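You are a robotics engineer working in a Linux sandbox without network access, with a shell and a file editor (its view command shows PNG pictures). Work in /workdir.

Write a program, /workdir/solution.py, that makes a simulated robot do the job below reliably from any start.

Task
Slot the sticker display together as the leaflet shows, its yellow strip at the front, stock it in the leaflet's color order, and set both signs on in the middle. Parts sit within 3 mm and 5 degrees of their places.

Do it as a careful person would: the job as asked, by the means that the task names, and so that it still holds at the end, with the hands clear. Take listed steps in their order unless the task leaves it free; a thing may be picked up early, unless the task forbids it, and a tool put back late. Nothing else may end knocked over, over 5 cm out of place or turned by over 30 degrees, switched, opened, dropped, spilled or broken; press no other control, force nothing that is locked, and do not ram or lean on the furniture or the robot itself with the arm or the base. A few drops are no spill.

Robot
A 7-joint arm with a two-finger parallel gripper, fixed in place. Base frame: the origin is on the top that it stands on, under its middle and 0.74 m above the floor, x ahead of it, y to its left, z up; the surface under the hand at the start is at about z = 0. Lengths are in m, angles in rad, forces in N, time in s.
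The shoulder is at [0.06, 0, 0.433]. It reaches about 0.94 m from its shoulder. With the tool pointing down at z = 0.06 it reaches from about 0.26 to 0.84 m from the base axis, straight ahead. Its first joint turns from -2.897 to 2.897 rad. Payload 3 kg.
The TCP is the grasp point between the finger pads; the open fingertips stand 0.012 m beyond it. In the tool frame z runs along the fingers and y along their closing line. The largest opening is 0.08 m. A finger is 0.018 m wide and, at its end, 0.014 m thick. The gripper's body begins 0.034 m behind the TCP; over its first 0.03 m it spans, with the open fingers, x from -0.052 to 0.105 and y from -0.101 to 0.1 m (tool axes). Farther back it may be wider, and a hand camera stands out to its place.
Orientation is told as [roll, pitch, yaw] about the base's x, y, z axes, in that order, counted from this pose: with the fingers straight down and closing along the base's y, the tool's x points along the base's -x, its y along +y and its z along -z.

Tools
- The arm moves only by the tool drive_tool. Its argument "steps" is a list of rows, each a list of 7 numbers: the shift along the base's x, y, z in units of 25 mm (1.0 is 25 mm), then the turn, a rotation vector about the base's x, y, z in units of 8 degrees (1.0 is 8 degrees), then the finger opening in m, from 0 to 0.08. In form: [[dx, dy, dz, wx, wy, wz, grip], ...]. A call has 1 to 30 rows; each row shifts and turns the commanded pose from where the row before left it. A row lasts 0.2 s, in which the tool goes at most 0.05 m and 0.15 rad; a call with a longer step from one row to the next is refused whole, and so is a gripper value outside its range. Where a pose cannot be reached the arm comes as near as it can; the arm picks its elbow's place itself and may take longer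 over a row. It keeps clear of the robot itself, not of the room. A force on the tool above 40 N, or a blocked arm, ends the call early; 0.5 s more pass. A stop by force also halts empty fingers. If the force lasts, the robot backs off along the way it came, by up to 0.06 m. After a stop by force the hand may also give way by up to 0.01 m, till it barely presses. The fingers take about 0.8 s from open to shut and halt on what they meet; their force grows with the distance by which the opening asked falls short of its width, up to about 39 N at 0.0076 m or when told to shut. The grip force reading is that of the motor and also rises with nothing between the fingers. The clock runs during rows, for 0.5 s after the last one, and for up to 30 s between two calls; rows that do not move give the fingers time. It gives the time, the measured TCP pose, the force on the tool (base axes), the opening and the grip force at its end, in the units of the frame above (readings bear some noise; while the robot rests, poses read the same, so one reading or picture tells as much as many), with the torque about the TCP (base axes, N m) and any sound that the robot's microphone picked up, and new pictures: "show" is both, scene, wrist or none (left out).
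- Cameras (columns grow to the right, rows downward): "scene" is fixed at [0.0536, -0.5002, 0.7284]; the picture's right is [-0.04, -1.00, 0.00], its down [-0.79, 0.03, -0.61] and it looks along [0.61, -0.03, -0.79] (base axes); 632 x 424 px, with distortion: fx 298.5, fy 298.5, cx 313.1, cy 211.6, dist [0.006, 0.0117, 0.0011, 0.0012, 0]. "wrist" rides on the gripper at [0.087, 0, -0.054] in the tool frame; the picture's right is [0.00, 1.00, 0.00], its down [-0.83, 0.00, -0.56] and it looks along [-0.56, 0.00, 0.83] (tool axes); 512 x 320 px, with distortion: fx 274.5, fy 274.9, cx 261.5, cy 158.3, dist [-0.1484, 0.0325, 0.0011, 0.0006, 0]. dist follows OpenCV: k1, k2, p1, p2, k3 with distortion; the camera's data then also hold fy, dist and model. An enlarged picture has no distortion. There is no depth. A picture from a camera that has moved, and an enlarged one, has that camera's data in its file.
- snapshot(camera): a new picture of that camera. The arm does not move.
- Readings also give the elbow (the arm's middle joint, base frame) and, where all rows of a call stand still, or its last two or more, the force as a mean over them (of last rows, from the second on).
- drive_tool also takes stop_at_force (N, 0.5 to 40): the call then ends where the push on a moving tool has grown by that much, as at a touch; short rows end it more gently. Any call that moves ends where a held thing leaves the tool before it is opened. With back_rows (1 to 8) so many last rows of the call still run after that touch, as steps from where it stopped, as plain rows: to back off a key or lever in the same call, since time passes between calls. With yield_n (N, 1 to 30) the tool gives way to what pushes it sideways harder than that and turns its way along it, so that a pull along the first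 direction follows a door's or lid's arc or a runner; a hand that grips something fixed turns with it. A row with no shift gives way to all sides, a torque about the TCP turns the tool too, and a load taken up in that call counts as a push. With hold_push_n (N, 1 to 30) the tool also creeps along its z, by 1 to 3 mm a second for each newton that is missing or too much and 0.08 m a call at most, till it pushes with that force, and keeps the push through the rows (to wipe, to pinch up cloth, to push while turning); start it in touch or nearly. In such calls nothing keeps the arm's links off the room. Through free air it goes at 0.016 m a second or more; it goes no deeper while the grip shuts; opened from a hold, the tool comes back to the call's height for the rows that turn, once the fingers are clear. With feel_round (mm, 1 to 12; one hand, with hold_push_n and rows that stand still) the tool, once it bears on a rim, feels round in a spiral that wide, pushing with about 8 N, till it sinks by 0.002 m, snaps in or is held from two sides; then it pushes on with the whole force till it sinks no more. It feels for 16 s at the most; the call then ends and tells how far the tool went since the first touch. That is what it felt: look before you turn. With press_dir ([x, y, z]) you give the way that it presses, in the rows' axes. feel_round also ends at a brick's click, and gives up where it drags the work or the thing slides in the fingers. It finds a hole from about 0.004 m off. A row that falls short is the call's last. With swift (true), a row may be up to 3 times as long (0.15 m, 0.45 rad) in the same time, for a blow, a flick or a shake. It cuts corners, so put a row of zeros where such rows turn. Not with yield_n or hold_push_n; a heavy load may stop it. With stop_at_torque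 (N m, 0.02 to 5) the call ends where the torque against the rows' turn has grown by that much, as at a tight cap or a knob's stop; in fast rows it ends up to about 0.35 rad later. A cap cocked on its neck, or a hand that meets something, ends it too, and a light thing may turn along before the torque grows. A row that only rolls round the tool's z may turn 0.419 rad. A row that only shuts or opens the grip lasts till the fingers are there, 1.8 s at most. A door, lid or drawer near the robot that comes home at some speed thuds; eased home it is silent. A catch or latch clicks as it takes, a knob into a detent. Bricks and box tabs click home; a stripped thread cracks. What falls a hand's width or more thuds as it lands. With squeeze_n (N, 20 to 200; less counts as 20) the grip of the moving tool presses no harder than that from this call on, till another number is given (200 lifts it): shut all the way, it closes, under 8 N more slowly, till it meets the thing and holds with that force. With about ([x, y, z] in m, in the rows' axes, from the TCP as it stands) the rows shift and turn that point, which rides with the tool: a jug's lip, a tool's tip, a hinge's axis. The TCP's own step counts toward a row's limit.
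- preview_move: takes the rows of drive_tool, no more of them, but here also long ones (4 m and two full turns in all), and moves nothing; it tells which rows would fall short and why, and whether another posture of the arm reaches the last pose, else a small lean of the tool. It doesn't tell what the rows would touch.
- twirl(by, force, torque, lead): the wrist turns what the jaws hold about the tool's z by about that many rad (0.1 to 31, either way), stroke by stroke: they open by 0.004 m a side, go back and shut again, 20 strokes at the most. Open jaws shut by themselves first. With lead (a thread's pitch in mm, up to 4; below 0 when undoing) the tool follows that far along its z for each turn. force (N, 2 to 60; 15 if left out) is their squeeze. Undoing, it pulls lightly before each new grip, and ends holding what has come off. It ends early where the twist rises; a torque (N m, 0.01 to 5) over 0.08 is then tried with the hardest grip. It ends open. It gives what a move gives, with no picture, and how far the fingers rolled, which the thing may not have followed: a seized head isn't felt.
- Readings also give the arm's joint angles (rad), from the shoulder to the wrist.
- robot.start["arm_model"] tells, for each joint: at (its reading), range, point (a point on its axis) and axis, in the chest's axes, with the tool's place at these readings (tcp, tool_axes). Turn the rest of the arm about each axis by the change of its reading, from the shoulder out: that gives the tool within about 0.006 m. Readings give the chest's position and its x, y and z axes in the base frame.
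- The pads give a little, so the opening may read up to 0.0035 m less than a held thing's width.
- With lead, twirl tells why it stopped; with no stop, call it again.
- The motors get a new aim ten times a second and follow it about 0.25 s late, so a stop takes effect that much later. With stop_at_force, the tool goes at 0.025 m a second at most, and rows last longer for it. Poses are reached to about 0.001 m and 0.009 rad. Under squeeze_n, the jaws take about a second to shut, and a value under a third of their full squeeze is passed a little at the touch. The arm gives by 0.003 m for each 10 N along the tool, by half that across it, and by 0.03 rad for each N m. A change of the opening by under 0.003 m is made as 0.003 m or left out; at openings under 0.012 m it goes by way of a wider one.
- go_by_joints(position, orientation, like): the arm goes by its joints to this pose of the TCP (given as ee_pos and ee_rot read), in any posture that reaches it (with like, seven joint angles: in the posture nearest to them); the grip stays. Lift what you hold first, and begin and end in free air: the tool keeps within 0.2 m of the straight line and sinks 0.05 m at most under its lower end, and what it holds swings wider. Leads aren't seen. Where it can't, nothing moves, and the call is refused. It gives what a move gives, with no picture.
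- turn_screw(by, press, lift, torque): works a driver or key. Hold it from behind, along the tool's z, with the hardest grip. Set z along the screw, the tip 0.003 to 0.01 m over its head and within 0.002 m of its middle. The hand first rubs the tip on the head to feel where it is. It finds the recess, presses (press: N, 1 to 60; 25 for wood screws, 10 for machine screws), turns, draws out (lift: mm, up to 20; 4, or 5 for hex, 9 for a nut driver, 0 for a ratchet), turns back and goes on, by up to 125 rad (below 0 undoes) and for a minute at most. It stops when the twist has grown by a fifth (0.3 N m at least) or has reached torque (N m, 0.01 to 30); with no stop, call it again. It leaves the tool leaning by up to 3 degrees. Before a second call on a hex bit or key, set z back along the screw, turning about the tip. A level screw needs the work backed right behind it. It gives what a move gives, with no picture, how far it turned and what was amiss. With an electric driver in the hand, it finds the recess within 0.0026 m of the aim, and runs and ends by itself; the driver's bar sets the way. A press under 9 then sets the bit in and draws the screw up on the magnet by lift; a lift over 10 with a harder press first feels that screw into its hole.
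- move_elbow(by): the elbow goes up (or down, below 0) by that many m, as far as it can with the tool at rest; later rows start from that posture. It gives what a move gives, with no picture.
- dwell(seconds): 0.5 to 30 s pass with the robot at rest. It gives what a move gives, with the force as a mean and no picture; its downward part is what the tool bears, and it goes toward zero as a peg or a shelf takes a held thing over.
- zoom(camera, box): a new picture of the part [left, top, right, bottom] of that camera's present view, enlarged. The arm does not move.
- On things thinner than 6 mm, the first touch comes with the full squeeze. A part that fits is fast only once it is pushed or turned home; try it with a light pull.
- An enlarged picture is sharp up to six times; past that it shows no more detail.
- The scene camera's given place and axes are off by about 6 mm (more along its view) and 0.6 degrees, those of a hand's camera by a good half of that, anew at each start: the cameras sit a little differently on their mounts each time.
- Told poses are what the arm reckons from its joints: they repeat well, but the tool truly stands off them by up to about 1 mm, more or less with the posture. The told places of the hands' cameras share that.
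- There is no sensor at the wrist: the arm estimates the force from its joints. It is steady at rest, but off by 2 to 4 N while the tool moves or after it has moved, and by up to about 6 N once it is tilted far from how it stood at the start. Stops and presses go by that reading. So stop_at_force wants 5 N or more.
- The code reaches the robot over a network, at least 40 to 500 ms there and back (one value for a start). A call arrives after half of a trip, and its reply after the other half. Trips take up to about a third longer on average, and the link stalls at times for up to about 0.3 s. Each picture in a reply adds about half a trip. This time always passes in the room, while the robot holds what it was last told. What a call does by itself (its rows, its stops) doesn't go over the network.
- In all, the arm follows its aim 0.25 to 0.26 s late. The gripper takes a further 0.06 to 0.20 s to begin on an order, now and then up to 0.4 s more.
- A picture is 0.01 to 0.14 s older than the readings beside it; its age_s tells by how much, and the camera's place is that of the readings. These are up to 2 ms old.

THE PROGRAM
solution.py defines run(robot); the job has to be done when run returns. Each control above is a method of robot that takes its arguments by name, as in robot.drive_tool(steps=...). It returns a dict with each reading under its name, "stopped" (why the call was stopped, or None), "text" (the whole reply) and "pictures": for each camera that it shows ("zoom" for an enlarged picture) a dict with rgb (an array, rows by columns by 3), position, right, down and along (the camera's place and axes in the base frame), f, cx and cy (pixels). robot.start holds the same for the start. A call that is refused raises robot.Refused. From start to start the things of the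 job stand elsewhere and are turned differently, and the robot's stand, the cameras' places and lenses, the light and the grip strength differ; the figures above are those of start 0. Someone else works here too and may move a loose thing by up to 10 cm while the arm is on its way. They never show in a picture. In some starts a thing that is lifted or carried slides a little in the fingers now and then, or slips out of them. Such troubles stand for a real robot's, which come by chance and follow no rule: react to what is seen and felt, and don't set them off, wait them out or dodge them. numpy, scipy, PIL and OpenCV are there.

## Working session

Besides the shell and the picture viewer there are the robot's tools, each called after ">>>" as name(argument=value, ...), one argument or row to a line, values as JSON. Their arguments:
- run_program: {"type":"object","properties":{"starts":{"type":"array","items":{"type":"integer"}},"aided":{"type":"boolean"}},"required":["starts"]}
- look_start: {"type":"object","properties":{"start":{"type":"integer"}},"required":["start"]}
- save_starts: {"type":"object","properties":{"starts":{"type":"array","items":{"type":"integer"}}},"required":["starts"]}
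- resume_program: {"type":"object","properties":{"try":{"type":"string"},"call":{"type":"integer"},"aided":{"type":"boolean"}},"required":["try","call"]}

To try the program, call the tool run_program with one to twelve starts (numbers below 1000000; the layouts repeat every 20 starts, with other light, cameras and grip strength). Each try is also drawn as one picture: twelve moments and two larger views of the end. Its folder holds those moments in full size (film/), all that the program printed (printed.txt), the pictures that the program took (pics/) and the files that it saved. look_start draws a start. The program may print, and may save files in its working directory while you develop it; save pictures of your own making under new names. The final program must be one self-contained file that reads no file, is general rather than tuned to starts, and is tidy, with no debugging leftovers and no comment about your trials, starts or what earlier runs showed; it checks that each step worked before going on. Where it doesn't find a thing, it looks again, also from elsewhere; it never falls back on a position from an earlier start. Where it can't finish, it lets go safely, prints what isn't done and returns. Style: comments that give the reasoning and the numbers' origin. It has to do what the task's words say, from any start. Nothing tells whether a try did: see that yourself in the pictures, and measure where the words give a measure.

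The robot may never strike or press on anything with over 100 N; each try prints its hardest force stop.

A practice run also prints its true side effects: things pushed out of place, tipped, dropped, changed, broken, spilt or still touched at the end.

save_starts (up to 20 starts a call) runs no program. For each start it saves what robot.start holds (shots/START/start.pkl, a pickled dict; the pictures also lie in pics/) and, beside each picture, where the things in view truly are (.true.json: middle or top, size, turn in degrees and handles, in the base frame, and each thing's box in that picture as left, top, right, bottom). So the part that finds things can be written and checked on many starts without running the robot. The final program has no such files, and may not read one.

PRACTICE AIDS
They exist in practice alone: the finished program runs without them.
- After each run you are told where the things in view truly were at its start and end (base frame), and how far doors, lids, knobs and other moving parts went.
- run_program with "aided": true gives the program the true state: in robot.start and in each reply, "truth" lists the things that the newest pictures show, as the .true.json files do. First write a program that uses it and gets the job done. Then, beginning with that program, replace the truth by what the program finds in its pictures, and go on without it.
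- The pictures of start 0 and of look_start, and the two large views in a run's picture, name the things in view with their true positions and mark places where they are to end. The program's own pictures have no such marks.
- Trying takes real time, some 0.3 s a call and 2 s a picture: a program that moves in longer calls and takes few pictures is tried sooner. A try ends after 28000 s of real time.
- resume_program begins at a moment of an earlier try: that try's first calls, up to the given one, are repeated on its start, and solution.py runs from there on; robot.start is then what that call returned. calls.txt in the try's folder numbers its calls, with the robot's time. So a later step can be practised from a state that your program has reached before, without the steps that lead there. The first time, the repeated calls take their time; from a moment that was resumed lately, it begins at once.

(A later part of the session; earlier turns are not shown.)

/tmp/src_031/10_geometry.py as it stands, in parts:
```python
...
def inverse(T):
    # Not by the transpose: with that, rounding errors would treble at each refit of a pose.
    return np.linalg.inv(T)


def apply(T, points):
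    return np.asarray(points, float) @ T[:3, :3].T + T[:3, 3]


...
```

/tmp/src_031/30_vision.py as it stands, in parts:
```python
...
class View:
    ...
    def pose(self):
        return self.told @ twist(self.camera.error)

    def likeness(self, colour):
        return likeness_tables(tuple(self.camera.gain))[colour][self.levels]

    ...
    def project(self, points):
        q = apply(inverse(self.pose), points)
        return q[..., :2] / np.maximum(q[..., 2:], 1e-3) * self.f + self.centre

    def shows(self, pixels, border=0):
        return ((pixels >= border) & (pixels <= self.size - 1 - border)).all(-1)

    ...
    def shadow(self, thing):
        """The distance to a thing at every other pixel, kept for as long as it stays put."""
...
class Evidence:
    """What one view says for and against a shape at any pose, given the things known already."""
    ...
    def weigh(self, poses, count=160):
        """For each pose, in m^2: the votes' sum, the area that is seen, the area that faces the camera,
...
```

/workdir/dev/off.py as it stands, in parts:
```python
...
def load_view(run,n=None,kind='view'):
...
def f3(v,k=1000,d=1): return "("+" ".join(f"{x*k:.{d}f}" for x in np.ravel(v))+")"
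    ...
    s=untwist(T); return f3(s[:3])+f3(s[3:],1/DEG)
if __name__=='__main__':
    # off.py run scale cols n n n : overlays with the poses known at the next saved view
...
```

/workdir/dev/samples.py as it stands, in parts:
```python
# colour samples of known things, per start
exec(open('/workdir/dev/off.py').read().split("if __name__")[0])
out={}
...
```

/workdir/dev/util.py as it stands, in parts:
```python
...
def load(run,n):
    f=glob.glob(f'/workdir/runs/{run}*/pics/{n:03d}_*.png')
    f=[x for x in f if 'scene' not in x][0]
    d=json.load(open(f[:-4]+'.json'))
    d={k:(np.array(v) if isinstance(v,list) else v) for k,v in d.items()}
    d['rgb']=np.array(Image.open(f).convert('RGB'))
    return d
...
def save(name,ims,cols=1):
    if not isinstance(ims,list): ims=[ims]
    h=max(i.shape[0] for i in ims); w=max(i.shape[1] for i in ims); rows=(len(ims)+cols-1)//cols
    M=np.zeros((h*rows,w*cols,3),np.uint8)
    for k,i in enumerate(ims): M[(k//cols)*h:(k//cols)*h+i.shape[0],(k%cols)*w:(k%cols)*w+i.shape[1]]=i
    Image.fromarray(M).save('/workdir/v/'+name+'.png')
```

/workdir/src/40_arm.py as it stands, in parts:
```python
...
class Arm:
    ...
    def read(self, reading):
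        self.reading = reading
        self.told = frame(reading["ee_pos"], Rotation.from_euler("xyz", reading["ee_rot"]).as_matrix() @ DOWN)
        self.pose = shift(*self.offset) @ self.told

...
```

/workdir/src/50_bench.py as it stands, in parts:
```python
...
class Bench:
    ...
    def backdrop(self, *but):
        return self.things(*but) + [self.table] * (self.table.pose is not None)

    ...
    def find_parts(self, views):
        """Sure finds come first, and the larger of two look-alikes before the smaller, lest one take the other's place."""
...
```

```bash
cd /workdir && cat src/30_vision.py
```

```text
# ----------------------------------------------------------------------------
# Seeing: colours give a thing's rough pose, its edges the exact one
# ----------------------------------------------------------------------------

# Each colour from deep shade to full light, as a camera of average gain shows it.
PALETTE = {
    "mat": ((26, 42, 61), (40, 57, 78), (62, 79, 103), (88, 108, 137)),
    "wood": ((47, 35, 6), (72, 57, 27), (121, 97, 61), (199, 163, 115)),
    "white": ((68, 66, 56), (89, 88, 78), (132, 130, 121), (205, 202, 190)),
    "mint": ((20, 48, 32), (38, 69, 55), (73, 102, 84), (122, 162, 142)),
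    "amber": ((74, 52, 2), (115, 88, 8), (137, 105, 16), (180, 137, 30)),
    "red": ((46, 1, 1), (84, 5, 3), (127, 21, 14), (190, 43, 38)),
    "orange": ((79, 39, 1), (115, 59, 3), (165, 87, 13), (232, 123, 30)),
    "yellow": ((84, 70, 1), (120, 100, 3), (165, 142, 16), (229, 192, 33)),
    "green": ((2, 42, 5), (6, 67, 17), (27, 99, 33), (57, 140, 66)),
    "teal": ((1, 44, 42), (2, 66, 66), (11, 100, 96), (28, 144, 138)),
    "blue": ((1, 16, 46), (2, 31, 74), (14, 54, 116), (43, 89, 170)),
    "purple": ((22, 2, 44), (43, 7, 68), (70, 30, 100), (110, 63, 151)),
    "pink": ((76, 23, 48), (106, 48, 74), (158, 88, 112), (233, 136, 169)),
    "brown": ((27, 9, 1), (46, 23, 3), (76, 40, 14), (108, 67, 39)),
}
LOOK_ALIKES = {"orange": "brown", "yellow": "amber", "amber": "yellow"}     # what may pass for each, in shade


def tint(rgb):
    """Two numbers for the hue and its strength, and the logarithm of the brightness."""
    r, g, b = np.moveaxis(np.asarray(rgb, np.float32) + 8, -1, 0)    # the offset calms grain in the dark
    total = r + g + b
    return np.stack([r - b, (2 * g - r - b) / 3 ** 0.5], -1) / total[..., None], np.log(total / 3)


def colour_misfit(rgb, colour, gain):
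    """Squared distance from a colour of the palette, in units of its spread over light and shade."""
    hue, light = tint(rgb / gain)
    shades = np.concatenate([np.linspace(*pair, 4) for pair in itertools.pairwise(PALETTE[colour])])
    hues, lights = tint(np.minimum(shades, 255 / gain))     # a bright camera cuts off the strongest channel
    expected = np.stack([np.interp(light, lights, h) for h in hues.T], -1)
    strength, way, miss = np.linalg.norm(expected, axis=-1), unit(expected), hue - expected
    grain = 0.9 / np.exp(light) / np.sqrt(gain.mean())
    along, across = (miss * way).sum(-1), miss[..., 0] * way[..., 1] - miss[..., 1] * way[..., 0]
    beyond = np.maximum(0, np.maximum(lights[0] - light, light - lights[-1]) - 0.12)
    return ((along / (0.02 + 0.1 * strength + grain)) ** 2 + (across / (0.008 + 0.035 * strength + grain)) ** 2
            + (beyond / 0.12) ** 2)


@functools.cache
def likeness_tables(gain):
    """How well each colour fits, beside the best one (0 to 1), for 64 levels of red, green and blue.
    The levels go by the square root, so they are finer in the dark."""
    rgb = (np.indices((64, 64, 64), np.float32).reshape(3, -1).T + 0.5) ** 2 / 16
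    misfits = {colour: colour_misfit(rgb, colour, np.float32(gain)) for colour in PALETTE}
    best = np.minimum(np.min(list(misfits.values()), axis=0), 12)
    return {colour: (1 / (1 + np.exp(np.minimum(misfit - best - 3, 30)))).astype(np.float32)
            for colour, misfit in misfits.items()}


class Thing:
    def __init__(self, name, shape, pose=None):
        self.name, self.shape, self.pose = name, shape, pose

    @property
    def middle(self):
        return apply(self.pose, self.shape.middle)

    @property
    def bottom(self):
        return apply(self.pose, self.shape.vertices)[:, 2].min()

    @property
    def top(self):
        return apply(self.pose, self.shape.corners)[:, 2].max()

    def hit(self, eye, rays):
        """How far each ray from the eye goes till it enters the thing (infinity if it doesn't)."""
        eye, rays = apply(inverse(self.pose), eye), rays @ self.pose[:3, :3]

        def entry(planes, rays):
            # Shrunk a little, so that a solid does not hide its own edges.
            height, fall = planes[:, :3] @ eye + planes[:, 3] + 0.15 * MM, -planes[:, :3] @ rays.T + 1e-12
            cut = height[:, None] / fall
            first, last = np.where(fall > 0, cut, 0).max(0), np.where(fall < 0, cut, np.inf).min(0)
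            return np.where(first < last, first, np.inf)

        low, high = self.shape.corners[[0, -1]]
        depth = entry(np.c_[np.r_[np.eye(3), -np.eye(3)], np.r_[-high, low]], rays)
        near = np.isfinite(depth)
        if near.any():
            depth[near] = np.min([entry(planes, rays[near]) for planes in self.shape.solids], axis=0)
        return depth


class Camera:
    """What is learnt about a camera: how it sits off its told pose, and the gain of its red, green and blue."""

    def __init__(self):
        self.error = np.zeros(6)
        self.gain = np.ones(3)


class View:
    """An enlarged (so undistorted) picture."""

    def __init__(self, picture, camera, hand=None):
        self.camera, self.hand = camera, hand
        self.rgb = picture["rgb"].astype(np.float32)
        self.told = frame(picture["position"], Rotation.from_matrix(
            np.transpose([picture[key] for key in ("right", "down", "along")])).as_matrix())
        self.f, self.centre = picture["f"], np.array([picture["cx"], picture["cy"]])
        self.size = np.array(self.rgb.shape[1::-1])
        r, g, b = np.moveaxis((4 * np.sqrt(cv2.GaussianBlur(self.rgb, (0, 0), 0.6))).astype(np.int32), -1, 0)
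        self.levels = (r * 64 + g) * 64 + b
        self.shadows = {}

    @property
    def pose(self):
        return self.told @ twist(self.camera.error)

    def likeness(self, colour):
        return likeness_tables(tuple(self.camera.gain))[colour][self.levels]

    def bluest(self):
        """The pixels of the largest blue patch. That is the mat, whatever the camera's gain."""
        blue = -cv2.blur(tint(self.rgb)[0][..., 0], (5, 5))
        _, patches = cv2.connectedComponents((blue > max(0.01, 0.35 * np.quantile(blue, 0.98))).astype(np.uint8))
        return patches == 1 + np.bincount(patches.ravel(), minlength=2)[1:].argmax()

    def project(self, points):
        q = apply(inverse(self.pose), points)
        return q[..., :2] / np.maximum(q[..., 2:], 1e-3) * self.f + self.centre

    def shows(self, pixels, border=0):
        return ((pixels >= border) & (pixels <= self.size - 1 - border)).all(-1)

    def rays(self, pixels):
        return unit(np.c_[(pixels - self.centre) / self.f, np.ones(len(pixels))]) @ self.pose[:3, :3].T

    def on_level(self, pixels, z):
        """Where these pixels' rays come down to a height."""
        eye, rays = self.pose[:3, 3], self.rays(pixels)
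        return eye + rays * ((z - eye[2]) / np.minimum(rays[:, 2], -1e-3))[:, None]

    def shadow(self, thing):
        """The distance to a thing at every other pixel, kept for as long as it stays put."""
        relative = inverse(self.pose) @ thing.pose
        if thing not in self.shadows or not np.array_equal(self.shadows[thing][0], relative):
            depth = np.full(self.size[::-1] // 2, np.inf, np.float32)
            outline = self.project(apply(thing.pose, thing.shape.corners)) / 2
            if apply(relative, thing.shape.corners)[:, 2].min() < 0:    # it reaches behind the camera
                outline = np.array([(0, 0), self.size])
            x0, y0, x1, y1 = np.clip([outline.min(0), outline.max(0) + 1], 0, self.size // 2).astype(int).ravel()
            y, x = np.mgrid[y0:y1, x0:x1].reshape(2, -1)
            depth[y, x] = thing.hit(self.pose[:3, 3], self.rays(2 * np.c_[x, y] + 0.5))
            self.shadows[thing] = relative, depth
        return self.shadows[thing][1]


class Evidence:
    """What one view says for and against a shape at any pose, given the things known already."""

    def __init__(self, view, shape, others):
        self.view, self.shape = view, shape
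        depth = np.full(view.size[::-1] // 2, 9.0, np.float32)
        taken, alike = np.zeros(depth.shape, np.uint8), [shape.colour, LOOK_ALIKES.get(shape.colour, shape.colour)]
        for other in others + ([view.hand] if view.hand else []):
            depth = np.minimum(depth, view.shadow(other))
            if other.shape.colour in alike:
                taken |= np.isfinite(view.shadow(other))
            elif set(alike) & set(other.shape.colours):     # only its print, such as the base's yellow strip
                pixels = view.project(apply(other.pose, other.shape.specks[np.isin(other.shape.paints, alike), 0]))
                cv2.fillConvexPoly(taken, cv2.convexHull(np.round(pixels / 2).astype(np.int32)), 1)
        size, spread = tuple(view.size), np.ones((3, 3), np.uint8)
        self.depth = cv2.resize(cv2.erode(depth, spread), size, interpolation=cv2.INTER_NEAREST)
        taken = cv2.resize(cv2.dilate(taken, spread), size, interpolation=cv2.INTER_NEAREST) > 0
        self.votes = np.array([2 * view.likeness(colour) - 1 for colour in shape.colours])
        # Colour that a known thing accounts for speaks neither for this one nor against it.
        self.votes[0][taken] = np.minimum(self.votes[0][taken], 0)

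    def weigh(self, poses, count=160):
        """For each pose, in m^2: the votes' sum, the area that is seen, the area that faces the camera,
        and the area that is seen but says nothing."""
        view, probes = self.view, self.shape.probes
        relative = (inverse(view.pose) @ poses).astype(np.float32)
        eyes = -np.einsum("nij,ni->nj", relative[:, :3, :3], relative[:, :3, 3])
        # A few probes stand in for all, drawn by how much of the picture they take up.
        share = np.cumsum(probes.cover(eyes[::1 + len(eyes) // 8]).mean(0) + 0.02 * probes.area)
        pick = np.searchsorted(share, (np.arange(count) + 0.5) / count * share[-1])
        area = probes.cover(eyes, pick) * (share[-1] / count / np.diff(share, prepend=0)[pick])
        x, y, z = (relative[:, :3, :3] @ probes.place[pick].T + relative[:, :3, 3:]).transpose(1, 0, 2)
        z = np.maximum(z, 1e-3)
        u, v = x / z * view.f + view.centre[0] + 0.5, y / z * view.f + view.centre[1] + 0.5
        shown = (u >= 0) & (u < view.size[0]) & (v >= 0) & (v < view.size[1])
        pixel = (v * shown).astype(np.int32) * view.size[0] + (u * shown).astype(np.int32)
        seen = area * (shown & (self.depth.take(pixel) > np.sqrt(x * x + y * y + z * z) - 3 * MM))
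        votes = self.votes.take(pixel + probes.paint[pick] * self.depth.size) * probes.sign[pick]
        return np.array([(seen * votes).sum(1), seen.sum(1), area.sum(1), (seen * (votes == 0)).sum(1)])


def climb(evidence, poses, pivot, spread, rounds=12, tries=40):
    """Improves each pose by random steps, dropping the worst as it goes; returns the rest, best first.
    The spread is given along and about the pivot's axes."""
    rng = np.random.default_rng(0)
    for k in range(rounds):
        # Each step is of its own size and leaves some axes alone, or the weak axes would never settle.
        size = 0.88 ** k * 10 ** rng.uniform(-0.7, 0.2, (len(poses), tries, 1))
        steps = rng.normal(size=(len(poses), tries, 6)) * spread * size * (rng.random((len(poses), tries, 6)) < 0.45)
        steps[:, 0] = 0
        trials = (poses @ pivot)[:, None] @ twist(steps) @ inverse(pivot)
        votes = sum(e.weigh(trials.reshape(-1, 4, 4))[0] for e in evidence).reshape(len(poses), tries)
        order = np.argsort(-votes.max(1))[:max(1, len(poses) * 4 // 5)]
        poses = trials[order, votes.argmax(1)[order]]
    return poses


def edge_offsets(view, thing, others, reach):
    """Looks across the thing's visible edges for the picture's own. Returns the edge points (base frame),
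    the pixels by which each would move per metre, and the offsets found (nan where there is no edge)."""
    C = view.pose
    points, ways = apply(thing.pose, thing.shape.edges[:, 0]), thing.shape.edges[:, 1:] @ thing.pose[:3, :3].T
    rays = unit(points - C[:3, 3])
    facing = -np.einsum("nkj,nj->nk", ways[:, 1:3], rays)
    keep = np.nonzero(view.shows(view.project(points), 4) & (facing.max(1) > 0.08)
                      & (abs((ways[:, 0] * rays).sum(1)) < 0.97))[0]
    for other in {thing, view.hand, *others} - {None}:
        keep = keep[other.hit(C[:3, 3], rays[keep]) > np.linalg.norm(points[keep] - C[:3, 3], axis=1)]
    if not len(keep):
        return np.zeros((0, 3)), np.zeros((0, 3)), np.zeros(0)
    points, ways, facing = points[keep], ways[keep], facing[keep]

    q, pixels = apply(inverse(C), points), view.project(points)
    motion = (C[:3, :2].T - q[:, :2, None] / q[:, 2:, None] * C[:3, 2]) * (view.f / q[:, 2:, None])
    along = unit(np.einsum("nij,nj->ni", motion, ways[:, 0]))
    across = along[:, ::-1] * [-1, 1]
    across *= np.where(np.einsum("ni,nij,nj->n", across, motion, ways[:, 1] + ways[:, 2]) < 0, -1, 1)[:, None]
    slope = np.einsum("ni,nij->nj", across, motion)     # on the outline it points outward

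    def profile(image, offsets, aside=0):
        spots = (pixels + aside * along)[:, None] + offsets[:, None] * across[:, None]
        return cv2.remap(image, spots.astype(np.float32), None, cv2.INTER_LINEAR, borderMode=cv2.BORDER_REPLICATE)

    offsets = np.arange(-reach - 1.5, reach + 1.6, 0.5)
    rgb = sum(profile(view.rgb, offsets, aside) for aside in (-2, -1, 0, 1, 2)) / (5 * view.camera.gain)
    change = rgb[:, 4:] + rgb[:, 3:-1] - rgb[:, 1:-3] - rgb[:, :-4]
    strength, offsets = np.linalg.norm(change, axis=2), offsets[3:-3]
    strength[(slope * ways[:, 3]).sum(1)[:, None] * change.sum(2) < 0] = 0
    before, peak, after = strength[:, :-2], strength[:, 1:-1], strength[:, 2:]
    merit = (peak > before) * (peak >= after) * (peak > 14) * np.sqrt(peak) * np.exp(-(offsets / reach) ** 2)
    # On the outline, the thing's colour lies inside and seldom outside; a fold has it on both sides.
    own = view.likeness(thing.shape.colour)
    inside, outside = profile(own, offsets - 2), profile(own, offsets + 2)
    merit *= 0.2 + np.where((facing.min(1) < 0.08)[:, None], inside * (1 - 0.7 * outside), np.maximum(inside, outside))
    best = np.arange(len(points)), merit.argmax(1)
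    found = offsets[best[1]] + 0.25 * (after - before)[best] / np.maximum(2 * peak - before - after, 1e-6)[best]
    return points, slope, np.where(merit[best] > 0, found, np.nan)


def fit(group, views, others, pivot, spread, reaches=(4, 3, 2, 2), loose_camera=None, fingers=False):
    """Moves a group of things as one, till their edges lie on those in the views.

    The spread says how far it may be off, along and about the axes of the pivot (a frame in the base
    frame). With loose_camera (a spread, too) the camera's error is fitted along. Returns the share
    of the edge points that lie on an edge, and that share among the edges across the axis where it is least:
    a long thing that is off lengthwise still has most of its edges right.
    """
    camera = views[0].camera
    poses, error = [thing.pose for thing in group], camera.error
    scale = np.r_[spread, np.zeros(6) if loose_camera is None else loose_camera] + 1e-9
    state = np.zeros(12)
    for reach in reaches:
        here, rows, misses = pivot @ twist(state[:6] * scale[:6]), [], []
        for view in views:
            for thing in group + ([view.hand] if fingers else []):
                points, slope, offsets = edge_offsets(view, thing, [t for t in group + others if t is not thing], reach)
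                rows.append(np.hstack([sign * part @ T[:3, :3] for sign, T in ((thing in group, here), (-1, view.pose))
                                       for part in (slope, np.cross(points - T[:3, 3], slope))]) * scale)
                misses.append(offsets)
        J, miss = np.concatenate(rows), np.concatenate(misses)
        across, found = unit(J[:, :3] / scale[:3]) ** 2, np.isfinite(miss)
        J, miss = J[found], miss[found]
        step = np.zeros(12)
        for _ in range(6):
            # Neighbouring points err together, so each counts as if it were off by 2 pixels.
            weight = 0.25 / (1 + ((miss - J @ step) / max(0.4, reach / 5)) ** 2)
            stiffness = J.T @ (J * weight[:, None]) + np.eye(12)
            step = np.linalg.solve(stiffness, J.T @ (weight * miss) - state)
        state += step
        found[found] = abs(miss - J @ step) < 0.8
        move = pivot @ twist(state[:6] * scale[:6]) @ inverse(pivot)
        for thing, pose in zip(group, poses):
            thing.pose = move @ pose
        if loose_camera is not None:
            camera.error = error + state[6:] * scale[6:]
    return found.sum() / max(len(found), 20), (found @ across / np.maximum(across.sum(0), 1)).min()


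def agreement(thing, views, others):
    """How well the colours bear out a thing's pose (-1 to 1), and how many times over it is seen.
    Where it stands before something of its own colour, that counts half."""
    sums = np.array([Evidence(view, thing.shape, others).weigh(thing.pose[None], 400)[:, 0] for view in views])
    return (sums[:, 0] + 0.5 * sums[:, 3]).sum() / max(sums[:, 1].sum(), 1e-9), (sums[:, 1] / sums[:, 2]).sum()


def merit_by_view(thing, pose, views, others):
    """A pose's merit in close views, each of which may shift it by the millimetre that the arm errs from posture to posture."""
    merits = []
    for view in views:
        trial = Thing(thing.name, thing.shape, pose)
        share, _ = fit([trial], [view], others, frame(trial.middle), [0.0005] * 3 + [0.002] * 3, (4, 2, 2))
        match, seen = agreement(trial, [view], others)
        merits.append(np.array([share + match, 1]) * (seen + 1e-6))
    return np.divide(*sum(merits))


Trial = collections.namedtuple("Trial", "score merit pose")


def refine(thing, views, others, pivot, near, far, hints=()):
    """Brings a pose up to date, and returns its merit (agreement plus share of edges). The pivot is in the
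    thing's frame. The pose should be right within the near spread. If the pictures leave a doubt, the hints (other
    poses) are tried, and colour leads the way over the far spread; but one view says little about depth, so
    such a find has to be clearly better."""
    def tried(pose, spread, handicap):
        thing.pose = pose
        share, weakest = fit([thing], views, others, pose @ pivot, spread, (6, 4, 3, 2) if handicap else (5, 3, 2, 2))
        merit = agreement(thing, views, others)[0] + share
        return Trial(merit + weakest - handicap if merit > 1.1 or not handicap else 0, merit, thing.pose)

    before = thing.pose
    trials = [tried(before, near, 0)]
    if trials[0].score < 2.3:
        evidence = [Evidence(view, thing.shape, others) for view in views]
        starts = [*hints, climb(evidence, before[None], pivot, np.array(far), 16)[0]]
        trials += [tried(pose, np.maximum(near, 0.4 * np.array(far)), 0.45) for pose in starts]
    _, merit, thing.pose = max(trials, key=lambda trial: trial.score)
    return merit


def guesses(evidence, stance, floor, slack, count, tumbled):
    """Poses that lay some level edge of the shape along some bit of the outline of its colour."""
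    rng, shape = np.random.default_rng(0), evidence[0].shape
    places, ways = apply(stance, shape.edges[:, 0]), shape.edges[:, 1] @ stance[:3, :3].T
    level = np.nonzero((abs(ways[:, 2]) < 0.01) & ~shape.edges[:, 4].any(1))[0]
    outlines = []
    for e in evidence:
        patch = cv2.morphologyEx((e.votes[0] > 0.1).astype(np.uint8), cv2.MORPH_OPEN, np.ones((2, 2), np.uint8))
        lines = [c[:, 0] for c in cv2.findContours(patch, cv2.RETR_LIST, cv2.CHAIN_APPROX_NONE)[0] if len(c) > 24]
        chords = np.concatenate([np.c_[c, np.roll(c, 14, 0)] for c in lines] + [np.zeros((0, 4))]).reshape(-1, 2, 2)
        chords = chords[e.view.shows(chords, 2).all(1) & np.isfinite(floor(e.view.on_level(chords[:, 0], 0.03)))]
        outlines += [(e.view, chords)] if len(chords) else []
    poses = [np.zeros((0, 4, 4))]
    for view, chords in outlines:
        n = count // len(outlines)
        edge, chord = rng.choice(level, n), rng.choice(chords, n)
        underside = floor(view.on_level(chord[:, 0], 0.01 + places[edge, 2])) + rng.uniform(-slack, slack, n)
        a, b = (view.on_level(chord[:, k], np.nan_to_num(underside) + places[edge, 2]) for k in (0, 1))
        yaw = heading((b - a).T) - heading(ways[edge].T) + np.pi * rng.integers(2, size=n)
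        turned = twist(np.outer(yaw, [0, 0, 0, 0, 0, 1]))
        if tumbled:     # two turns leave the edge on its line in the picture: about itself, and in the rays' plane
            for axis in (b - a, np.cross(b - a, a - view.pose[:3, 3])):
                turned = twist(np.c_[np.zeros((n, 3)), unit(axis) * rng.uniform(-45, 45, (n, 1)) * DEG]) @ turned
        turned[:, :3, 3] = (a + b) / 2 - np.einsum("nij,nj->ni", turned[:, :3, :3], places[edge])
        poses.append(turned[abs(turned[:, 2, 3] - floor(turned[:, :3, 3])) <= slack] @ stance)
    return np.concatenate(poses)


def search(thing, views, others, stances, floor, slack=0.003, lean=0.0, tumbled=False):
    """Looks for a thing that rests in one of these stances: exactly, leaning by about so much round its x,
    or tumbled any way from there. floor(points) gives the height of its underside there, give or take the slack,
    and nan where it can't be. Returns (merit, pose) of the best find."""
    shape, finds = thing.shape, [(0.0, None)]
    evidence = [Evidence(view, shape, others) for view in views]
    for stance in stances if views else ():
        poses = guesses(evidence, stance, floor, slack, 9000 if tumbled else 3000, tumbled)
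        votes = sum(e.weigh(poses, 64)[0] for e in evidence) if len(poses) else np.zeros(0)
        order = np.argsort(-votes)
        poses = poses[order[votes[order] > 0.5 * votes.max(initial=0)]]
        x, y, z = np.ptp(apply(stance, shape.corners), axis=0)
        pivot = inverse(stance) @ shift(z=z / 2 * tumbled)
        tilts = 0.015 / np.maximum([y, x], z) if tumbled else np.array([lean, 0])
        rough = np.r_[0.003 + 0.05 * x, 0.003 + 0.05 * y, 0.005 if tumbled else 0.001, tilts, 0.008 / max(x, y)]
        fine = np.r_[0.003, 0.003, min(slack, 0.008), np.minimum(tilts, 0.05) + 0.004, 0.05]
        # Colour alone may favour a look-alike, so the three best places each get to show their edges.
        for _ in range(3):
            if not len(poses) or max(merit for merit, _ in finds) > 1.5:
                break
            offsets = apply(stance @ inverse(poses[0]), poses[:, :3, :3] @ shape.middle + poses[:, :3, 3])
            here = (abs(offsets[:, :2]) < 0.015 + 0.25 * np.array([x, y])).all(1)
            watching = [e for e in evidence if e.weigh(poses[:1], 32)[1].any()]
            if watching:
                pose = climb(watching, poses[here][:30 if tumbled else 10], pivot, rough, 20 if tumbled else 12)[0]
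                trial = Thing(thing.name, shape, pose)
                share, _ = fit([trial], [e.view for e in watching], others, pose @ pivot, fine)
                sums = np.array([e.weigh(trial.pose[None], 400)[:, 0] for e in watching])
                if (sums[:, 1] / sums[:, 2]).sum() > 0.4 and abs(trial.bottom - floor(trial.middle)) < 2.3 * slack:
                    finds.append((sums[:, 0].sum() / sums[:, 1].sum() + share, trial.pose))
            poses = poses[~here]
    return max(finds, key=lambda find: find[0])
```

```bash
cd /workdir && ls runs/032_start116/view* | head -14 | sed 's/.*view//' | tr '\n' ' '; head -12 runs/032_start116/log.txt | cut -c1-150; sed -n 1,84p src/20_kit.py
```

```text
003.pkl 006.pkl 008.pkl 013.pkl 015.pkl 017.pkl 019.pkl 021.pkl 023.pkl 025.pkl 028.pkl 030.pkl 032.pkl 036.pkl [  0    0s] CFG /workdir/runs/032_start116 None
[ 10   24s]   unwound [0.538, -0.215, -0.51, 2.225, -0.113, 1.11, 0.086] [-0.002, -0.185, 0.0, 2.227, 0.003, 1.105, -0.007]
[ 28   94s] LOW STEP real 162 cpu 26 j3 -0.1
[ 28   94s]   plan low step cpu 3.2 high step
[ 30  102s]   plan low step cpu 3.2 high step
[ 32  107s]   last look 1.81 (-0.1 0.4 -0.0)(0.0 -0.0 -0.0)  TRUE-est (1 1 -0) tilt 0/0 yaw -0
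[ 36  112s]   held merit 1.65 (0.0 0.1 0.3)(0.1 0.2 -0.1) gap 23.2  TRUE-est (0 1 1) tilt 1/0 yaw -0
[ 36  112s]   took high step (0 0 46) w 24 open 40 gap 23.2 lean 10 roll 0 price 3.62 r 0.33  TRUE-est (1 1 -0) tilt 0/0 yaw -0
[ 38  120s]   held merit 1.53 (0.1 -0.1 -0.1)(0.2 0.1 -0.0) gap 23.2  TRUE-est (-0 1 0) tilt 1/0 yaw 0
[ 39  124s]   lower h=0.3 off (0.2 0.0) F (-1 2 1)  
[ 41  127s]   parked at (202 32 -18) up [0. 0. 1.]
[ 41  127s] LOW STEP real 210 cpu 34 j3 -0.2
# ----------------------------------------------------------------------------
# The kit. All sizes (mm) were measured in enlarged pictures of its parts.
# A part's frame sits under its middle, x along it, z up. The display's frame sits on the
# middle of the base's top, x to the right and y to the back as seen from the yellow strip.
# ----------------------------------------------------------------------------

# Brown is sought before orange: it may pass for orange, but not the other way round.
BOX_COLOURS = ("red", "brown", "orange", "yellow", "green", "teal", "blue", "purple", "pink")
MAT_HEIGHT = 9
BASE_HEIGHT = 18
SIDE_X = 74.55                                # the two slots
SLOT_DEPTH = 8
PEG_Y = (-2.5, 22.0)                          # low step, high step
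PEG_HEIGHT = 9
RAIL_Y = (-36.75, -12.25, 12.25, 36.75)       # the sides' notches; the last takes the back panel
RISE = 24                                     # from one tier to the next
BOX_PITCH = 47


def base_shape():
    shape = Shape("wood", 9.0).block((-100, -68, -BASE_HEIGHT), (100, 68, 0))
    for x in (-SIDE_X, SIDE_X):
        shape.mark(oblong((x, 0, 0), 7.3, 101.1), EZ, "", -1)
    shape.mark(oblong((0, -59.55, 0.4), 150.1, 10.9), EZ, "", -1)
    return shape.mark(oblong((0, -59.55, 0.4), 146.9, 7.8), EZ, "yellow", 1)


def step_shape(height, holes_only=False):
    ends = (-70.75, -11.85, 0), (70.75, 11.85, height)
    shape = Shape("wood").solid(corners_of(*ends)) if holes_only else Shape("wood").block(*ends)
    for x in (-45, 45):
        shape.mark(circle((x, 0, 0), 3.5), -EZ, "", -1).mark(circle((x, 0, height), 3.5), EZ, "", -1)
    return shape


def side_shape():
    upper = []
    for tier, x in enumerate(RAIL_Y):
        top, floor = 30 + RISE * tier, 19 + RISE * tier if tier < 3 else 79
        upper += [(x - 8, top)] if tier else [(-50, top - 3), (-47, top)]
        upper += [(x - 4.4, top), (x - 2.9, top - 1.5), (x - 2.9, floor), (x + 2.9, floor), (x + 2.9, top - 1.5)]
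    upper += [(x + 4.4, top), (46, top), (50, top - 4)]
    return Shape("mint").plate([(-50, 2), (-48, 0), (48, 0), (50, 2)], upper, 6)


def rail_shape(height):
    half = [(69.6, 0), (71.1, 1.5), (71.1, height / 2), (77.9, height / 2), (77.9, 1.5), (79.4, 0),
            (86.5, 0), (89.5, 3)]
    upper = [(-89.5, height - 3), (-86.5, height), (86.5, height), (89.5, height - 3)]
    return Shape("white").plate([(-x, z) for x, z in half[::-1]] + half, upper, 5)


def holder_shape(length):
    """The two bars between which a side or a rail stands on the mat."""
    shape = Shape("wood").solid(corners_of((-length / 2, 3.4, 0), (length / 2, 10, 10)))
    return shape.solid(corners_of((-length / 2, -10, 0), (length / 2, -3.4, 10)))


def box_shape(colour):
    shape = Shape(colour).block((-23, -8.5, 0), (23, 8.5, 64))
    for normal in (EY, -EY):
        # The white ring lies nearer the top, so it tells which end is up.
        shape.mark(circle(8.5 * normal + 41 * EZ, 17.5, EX, EZ), normal, "white", 1)
        shape.mark(circle(8.5 * normal + 41 * EZ, 11.5, EX, EZ), normal, "")
        shape.mark(oblong(8.5 * normal + 12 * EZ, 38, 8, EX, EZ), normal, "")
    return shape


def sign_shape(colour, leg, width, height, picture):
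    """A board 3 mm thick on a forked foot."""
    shape = Shape(colour, width / 36).block((-width / 2, -1.5, leg + 3), (width / 2, 1.5, height))
    shape.prism([(-4.1, 0), (-2.9, 0), (-2.9, leg), (2.9, leg), (2.9, 0), (4.1, 0), (4.1, leg + 3), (-4.1, leg + 3)],
                -15, 15, 0)
    for y0, y1, z0 in ((-4.1, -2.9, 0), (2.9, 4.1, 0), (-2.9, 2.9, leg)):
        shape.solid(corners_of((-15, y0, z0), (15, y1, leg + 3)))
    for normal in (EY, -EY):
        shape.mark(oblong(1.5 * normal + picture[0] * EZ, *picture[1:], EX, EZ), normal, "")
    return shape


PLAN_MIDDLE = np.array([151, 0, 44.7])    # the leaflet's view from above: where it is, and its scale
PLAN_SCALE = 0.45
```

```bash
cd /workdir && cat > /tmp/t9.py <<'E'
exec(open('/workdir/dev/off.py').read().split("if __name__")[0])
run='032_start116'
job,_=load_view(run,28,'state')
print(job.camera.gain)
for n in ('orange box','brown box'): print(n,f3(job.by[n].middle,d=0))
print([(t['name'],t['centre']) for t in job.truth if 'orange' in t['name'] or 'brown' in t['name']])
ims=[]
for n in (3,6,8,13,15,17,19,21):
    _,v=load_view(run,n); v.camera=job.camera
    for name in ('orange box','brown box'):
        p=v.project(job.by[name].middle).astype(int)
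        if v.shows(p,5):
            c=cv2.getRectSubPix(v.rgb.astype(np.uint8),(90,90),tuple(map(float,p)))
            L=np.stack([v.likeness('orange'),v.likeness('brown'),v.likeness('red')],-1)
            l=cv2.getRectSubPix((L*255).astype(np.uint8),(90,90),tuple(map(float,p)))
            im=np.ascontiguousarray(cv2.resize(np.vstack([c[::-1,::-1],l[::-1,::-1]]),None,fx=1.5,fy=1.5)); cv2.putText(im,name[:3]+str(n),(2,12),0,0.45,(255,255,255),1); ims.append(im)
save('a',ims,8)
E
python3 /tmp/t9.py
```

```text
[1.4228936  1.35797754 1.33408846]
orange box (600 168 41)
brown box (763 8 41)
[('orange sticker box', [0.762, 0.009, 0.041])]
```

View /workdir/v/a.png

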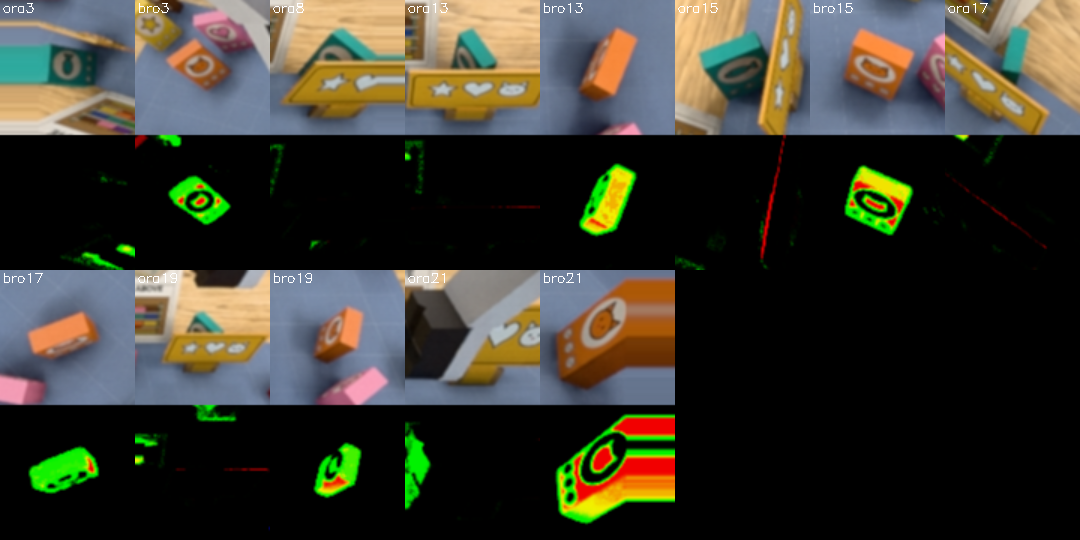

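```bash
cd /workdir && cat > /tmp/t9.py <<'E'
exec(open('/workdir/dev/off.py').read().split("if __name__")[0])
run='032_start116'
job,_=load_view(run,28,'state')
for p in job.parts: print(p.name,f3(p.middle,d=0),p.in_doubt,end='; ')
print()
import json
T=json.load(open(glob.glob('/workdir/shots/16/*wrist*.true.json')[0]))
T=T if isinstance(T,list) else T['things']
print([(t['name'],t.get('centre')) for t in T if 'box' in t['name']])
ims=[]
for n in (13,15,17):
    _,v=load_view(run,n); v.camera=job.camera
    ims.append(np.ascontiguousarray(v.rgb.astype(np.uint8)[::-1,::-1]))
    th=job.by['brown box']; m=np.isfinite(v.shadow(th)); m=cv2.erode(m.astype(np.uint8),np.ones((3,3)))>0
    px=v.rgb[::2,::2][m]; px=px[px[:,0]>1.4*px[:,2]]
    o=np.argsort(px.sum(1)); print(n,[px[o[int(len(o)*q)]].astype(int).tolist() for q in (.1,.3,.5,.7,.9)])
save('a',ims,2)
E
python3 /tmp/t9.py
```

```text
low step (290 -234 21) False; high step (263 -193 33) False; left side (427 -67 60) True; right side (381 -113 60) True; front rail (425 -355 20) False; middle rail (464 -394 20) False; rear rail (386 -316 20) False; back panel (348 -277 32) False; small sign (550 59 25) True; red box (738 189 41) False; brown box (763 8 41) False; orange box (600 168 41) True; yellow box (864 51 41) True; green box (537 -2 41) False; teal box (600 168 41) False; blue box (671 -177 41) False; purple box (717 -140 41) False; pink box (800 -40 41) False; header sign (626 137 52) False; Traceback (most recent call last):
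  File "/tmp/t9.py", line 7, in <module>
    T=json.load(open(glob.glob('/workdir/shots/16/*wrist*.true.json')[0]))
                     ~~~~~~~~~~~~~~~~~~~~~~~~~~~~~~~~~~~~~~~~~~~~~~~~^^^
IndexError: list index out of range
```

View /workdir/v/a.png

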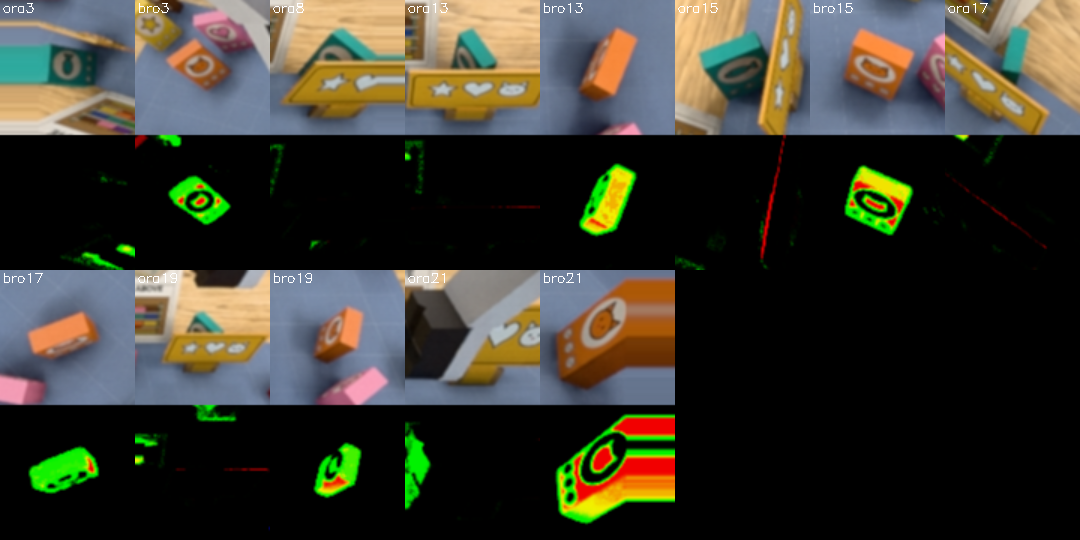

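```bash
cd /workdir && sed -i '/json/d; /^T=T/d; /for t in T if/d; /for p in job.parts: print/d' /tmp/t9.py && python3 /tmp/t9.py; grep -h "brown box" runs/026_start96/log.txt | grep took | head -2;  python3 -c "
import pickle,glob
d=pickle.load(open(sorted(glob.glob('/workdir/runs/026_start96/state*.pkl'))[0],'rb')); print(d['things']['brown box'][:3,3])"
```

```text
13 [[134, 62, 5], [230, 132, 61], [247, 136, 60], [249, 137, 60], [249, 139, 62]]
15 [[136, 77, 33], [154, 89, 38], [183, 102, 48], [254, 142, 61], [255, 144, 66]]
17 [[139, 96, 80], [215, 127, 73], [238, 142, 83], [242, 142, 83], [245, 143, 83]]
[0.92245463 0.03474384 0.00912831]
```

View /workdir/v/a.png

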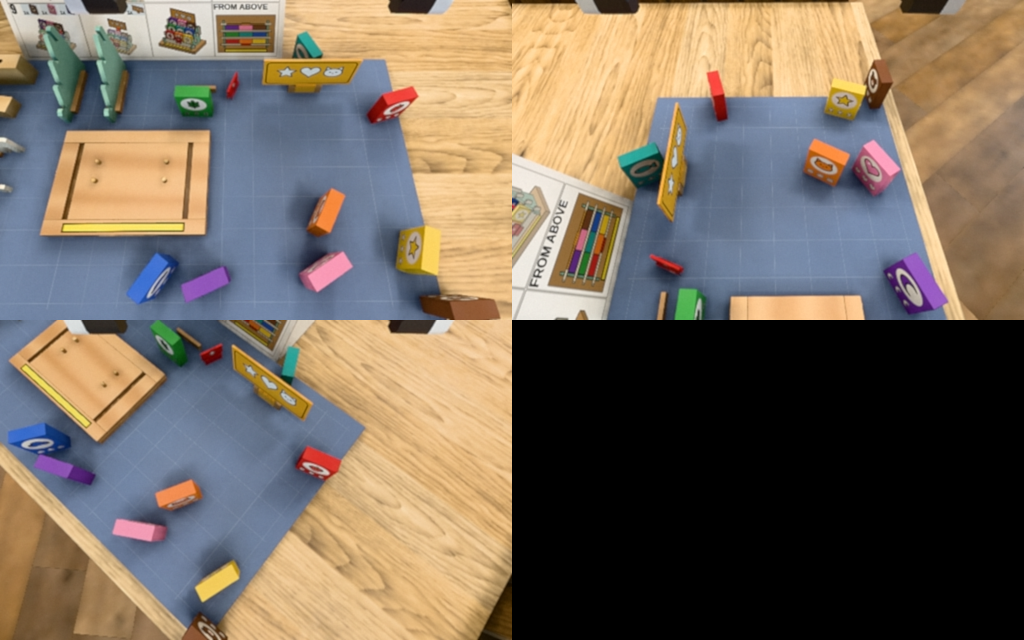

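```bash
cd /workdir && cat > /tmp/refind.py <<'E'
exec(open('/workdir/dev/off.py').read().split("if __name__")[0])
def survey_of(run):
    d0=f'/workdir/runs/{run}'; n0=int(sorted(glob.glob(d0+'/state*.pkl'))[0][-7:-4])
    job,_=load_view(run,n0,'state'); was={p.name:p.pose for p in job.parts}
    views=[]
    for f in sorted(glob.glob(d0+'/view*.pkl')):
        n=int(f[-7:-4])
        if n>n0: break
        j,v=load_view(run,n)
        if any(p.pose is not None for p in j.parts): break
        v.camera=job.camera; v.hand.pose=v.told@inverse(job.mount); views.append(v)
    for p in job.parts: p.pose=None; p.in_doubt=False
    job.holders=[]; job.sweep=lambda turned: []
    return job,views,was
_search=search; LOG=[]
def search(thing,*a,**k):
    out=_search(thing,*a,**k); LOG.append((thing.name,out[0],None if out[1] is None else apply(out[1],thing.shape.middle))); return out
if __name__=='__main__' and len(sys.argv)>1:
  for run in sys.argv[1:]:
    job,views,was=survey_of(run); LOG.clear(); job.find_parts(views)
    print(run,len(views),job.camera.gain.round(2))
    for n,m,p in LOG:
        if 'box' in n or 'sign' in n: print('  ',n,'%.2f'%m,p is not None and f3(p,d=0))
E
python3 /tmp/refind.py 032_start116
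```

```text
032_start116 10 [1.42 1.36 1.33]
   header sign 1.31 (626 137 52)
   red box 1.36 (738 189 41)
   brown box 1.47 (763 8 41)
   orange box 0.00 False
   yellow box 1.28 (864 51 41)
   green box 1.34 (537 -2 41)
   teal box 1.40 (599 169 40)
   blue box 1.44 (671 -177 41)
   purple box 1.70 (717 -140 41)
   pink box 1.65 (800 -40 41)
   small sign 1.11 (550 59 25)
   orange box 1.05 (599 169 40)
   yellow box 1.28 (864 51 41)
   small sign 1.11 (550 59 25)
```

```bash
cd /workdir && sed -n 98,200p src/10_geometry.py; cat > /tmp/t10.py <<'E'
import sys; sys.argv=sys.argv[:1]
exec(open('/tmp/refind.py').read())
job,views,was=survey_of('032_start116'); job.find_parts(views)
p=job.by['orange box']
for v in views:
    print(np.round(Evidence(v,p.shape,job.backdrop(p)).weigh(p.pose[None],400)[:,0]*1e6))
E
python3 /tmp/t10.py
```

```text
class Shape:
    """A rigid thing in its own frame, built in millimetres and kept in metres.

    It has four descriptions: points along its edges and coloured specks on its faces (both
    are matched with pictures), convex solids (they hide what is behind them) and points on
    its skin (for clearances).
    """

    def __init__(self, colour, speck_area=4.0):
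        self.colour = colour
        self.speck_area = speck_area
        self.edge_step = 0.4 * speck_area ** 0.5
        # One row per edge point: place, direction, the normals of the two faces that meet
        # there, and the way to the brighter side where that is known.
        self.edges = np.zeros((0, 5, 3))
        self.specks = np.zeros((0, 2, 3))     # place and normal
        self.paints = np.zeros(0, "U8")       # each speck's colour
        self.solids = []
        self.skin = np.zeros((0, 3))
        self.vertices = np.zeros((0, 3))

    def edge(self, a, b, normal, other, bright=(0, 0, 0)):
        count = max(1, int(np.linalg.norm(b - a) / self.edge_step))
        rows = np.empty((count, 5, 3))
        rows[:, 0] = (a + np.outer((np.arange(count) + 0.5) / count, b - a)) * MM
        rows[:, 1:] = [unit(b - a), normal, other, bright]
        self.edges = np.concatenate([self.edges, rows])

    @staticmethod
    def within(outline, normal, points):
        flat = np.delete(np.eye(3), np.argmax(abs(normal)), axis=1)
        polygon = (outline @ flat).astype(np.float32)
        return np.array([cv2.pointPolygonTest(polygon, tuple(p), False) >= 0 for p in points @ flat], bool)

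    def face(self, outline, normal):
        outline = np.array(outline)
        u = unit(outline[1] - outline[0]) if len(outline) == 4 else np.eye(3)[np.argmin(abs(normal))]
        axes = np.array([u, np.cross(normal, u)])
        flat = (outline - outline[0]) @ axes.T
        size = np.ptp(flat, axis=0)
        points = outline[0] + (flat.min(0) + size * scatter(round(size.prod() / self.speck_area), 2)) @ axes
        points = points[self.within(outline, normal, points)]
        rows = np.stack([points * MM, np.tile(normal, (len(points), 1))], 1)
        self.specks = np.concatenate([self.specks, rows])
        self.paints = np.append(self.paints, [self.colour] * len(points))

    def solid(self, vertices):
        vertices, step = np.array(vertices, float), 2 * self.speck_area ** 0.5
        hull = ConvexHull(vertices)
        self.solids.append(np.unique(np.round(hull.equations, 6), axis=0) * [1, 1, 1, MM])
        self.vertices = np.concatenate([self.vertices, vertices * MM])
        points = [self.skin / MM, vertices]
        for triangle in vertices[hull.simplices]:
            a, b, c = min(itertools.permutations(triangle), key=lambda t: np.linalg.norm(t[2] - t[1]))
            for s in np.linspace(0, 1, int(np.linalg.norm(b - a) / step) + 2):
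                p, q = a + s * (b - a), a + s * (c - a)
                points.append(np.linspace(p, q, int(np.linalg.norm(q - p) / step) + 2))
        points = np.concatenate(points)
        _, first = np.unique(np.round(points / (0.7 * step)), axis=0, return_index=True)
        self.skin = np.concatenate([points[first], vertices]) * MM
        return self

    def prism(self, outline, low, high, axis):
        """Edges and faces of an anticlockwise outline drawn out along x (0), y (1) or z (2)."""
        u, v = np.delete(np.eye(3), axis, axis=0)
        w = np.eye(3)[axis]
        points = [a * u + b * v for a, b in outline]
        steps = [np.subtract(q, p) for p, q in zip(outline, outline[1:] + outline[:1])]
        normals = [unit(d[1] * u - d[0] * v) for d in steps]
        for i, p in enumerate(points):
            q = points[(i + 1) % len(points)]
            self.face([p + low * w, q + low * w, q + high * w, p + high * w], normals[i])
            self.edge(p + low * w, q + low * w, normals[i], -w)
            self.edge(p + high * w, q + high * w, normals[i], w)
            if normals[i] @ normals[i - 1] < 0.9:
                self.edge(p + low * w, p + high * w, normals[i], normals[i - 1])
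        self.face([p + low * w for p in points], -w)
        self.face([p + high * w for p in points], w)
        return self

    def block(self, low, high):
        (x0, y0, z0), (x1, y1, z1) = low, high
        return self.prism([(x0, y0), (x1, y0), (x1, y1), (x0, y1)], z0, z1, 2).solid(corners_of(low, high))

    def plate(self, lower, upper, thickness):
        """A sheet in the x-z plane between two profiles, both given from left to right."""
        self.prism(lower + upper[::-1], -thickness / 2, thickness / 2, 1)
        cuts = sorted({x for x, _ in lower + upper})
        for x0, x1 in zip(cuts, cuts[1:]):
            self.solid([(x, y, np.interp(x + nudge, *zip(*profile)))
                        for x, nudge in ((x0, 1e-6), (x1, -1e-6)) for profile in (lower, upper)
                        for y in (-thickness / 2, thickness / 2)])
        return self

    def mark(self, outline, normal, colour, brightness=0):
        """Print or a hole on a face. No colour: any will do. Its rim counts as an edge where the
        inside is known to be brighter (1) or darker (-1) than the outside."""
        outline = np.array(outline, float)
        on = np.nonzero((self.specks[:, 1] @ normal > 0.9)
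                        & (abs((self.specks[:, 0] / MM - outline[0]) @ normal) < 0.5))[0]
        self.paints[on[self.within(outline, normal, self.specks[on, 0] / MM)]] = colour
[-252. 1296. 2963.    0.]
[   0.    0. 2957.    0.]
[  39.  849. 3086.    0.]
[-270.  832. 2670.    0.]
[-318. 1220. 2570.    0.]
[-333. 1087. 1909.    0.]
[  25.  228. 3026.    0.]
[   0.    0. 3222.    0.]
[   0.    0. 2978.    0.]
[   0.    0. 2840.    0.]
```

```bash
cd /workdir && sed -n 200,262p src/10_geometry.py
```

```text
        self.paints[on[self.within(outline, normal, self.specks[on, 0] / MM)]] = colour
        for a, b in zip(outline, np.roll(outline, -1, axis=0)) if brightness else ():
            inward = np.cross(normal, unit(b - a))
            self.edge(a, b, normal, normal, brightness * inward * np.sign(inward @ (outline.mean(0) - a)))
        return self

    def colours(self):
        return [self.colour] + sorted(set(self.paints) - {self.colour, ""})

    def probes(self):
        return Probes(self)

    def corners(self):
        return corners_of(self.vertices.min(0), self.vertices.max(0))

    @property
    def size(self):
        return np.ptp(self.vertices, axis=0)

    @property
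    def middle(self):
        return self.corners.mean(0)


class Probes:
    """Places at which a picture is asked about a shape: the specks, which should show their
    colour, and a halo 2 mm outside the edges, which should not where an edge is the outline."""

    def __init__(self, shape):
        specks, paints = shape.specks[shape.paints != ""], shape.paints[shape.paints != ""]
        halo = shape.edges[:, 0] + 2 * MM * unit(shape.edges[:, 2] + shape.edges[:, 3])
        hull = ConvexHull(shape.vertices).equations
        outer = ((halo @ hull[:, :3].T + hull[:, 3]).max(1) > MM) & ~shape.edges[:, 4].any(1)
        self.place = np.r_[specks[:, 0], halo[outer]].astype(np.float32)
        self.normals = [np.r_[specks[:, 1], shape.edges[outer, k]].astype(np.float32) for k in (2, 3)]
        self.paint = np.r_[[shape.colours.index(paint) for paint in paints], [0] * outer.sum()]
        self.sign = np.r_[[1] * len(specks), [-1] * outer.sum()].astype(np.float32)
        # The halo counts as a band 3 mm wide.
        self.area = np.where(self.sign > 0, shape.speck_area, 3 * shape.edge_step).astype(np.float32) * MM ** 2

    def cover(self, eyes, pick=slice(None)):
        """The area that each probe stands for, as seen from each eye."""
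        place = self.place[pick]
        first, second = (eyes @ n[pick].T - (place * n[pick]).sum(1) for n in self.normals)
        distance = np.sqrt((eyes ** 2).sum(1)[:, None] - 2 * eyes @ place.T + (place ** 2).sum(1))
        return self.area[pick] * np.where(self.sign[pick] > 0, np.maximum(first, 0) / distance, first * second < 0)


def oblong(centre, length, width, u=EX, v=EY):
    return [np.array(centre) + i * length / 2 * u + j * width / 2 * v
            for i, j in ((-1, -1), (1, -1), (1, 1), (-1, 1))]


def circle(centre, radius, u=EX, v=EY, count=20):
    return [np.array(centre) + radius * (np.cos(a) * u + np.sin(a) * v)
            for a in np.arange(count) * 2 * np.pi / count]
```

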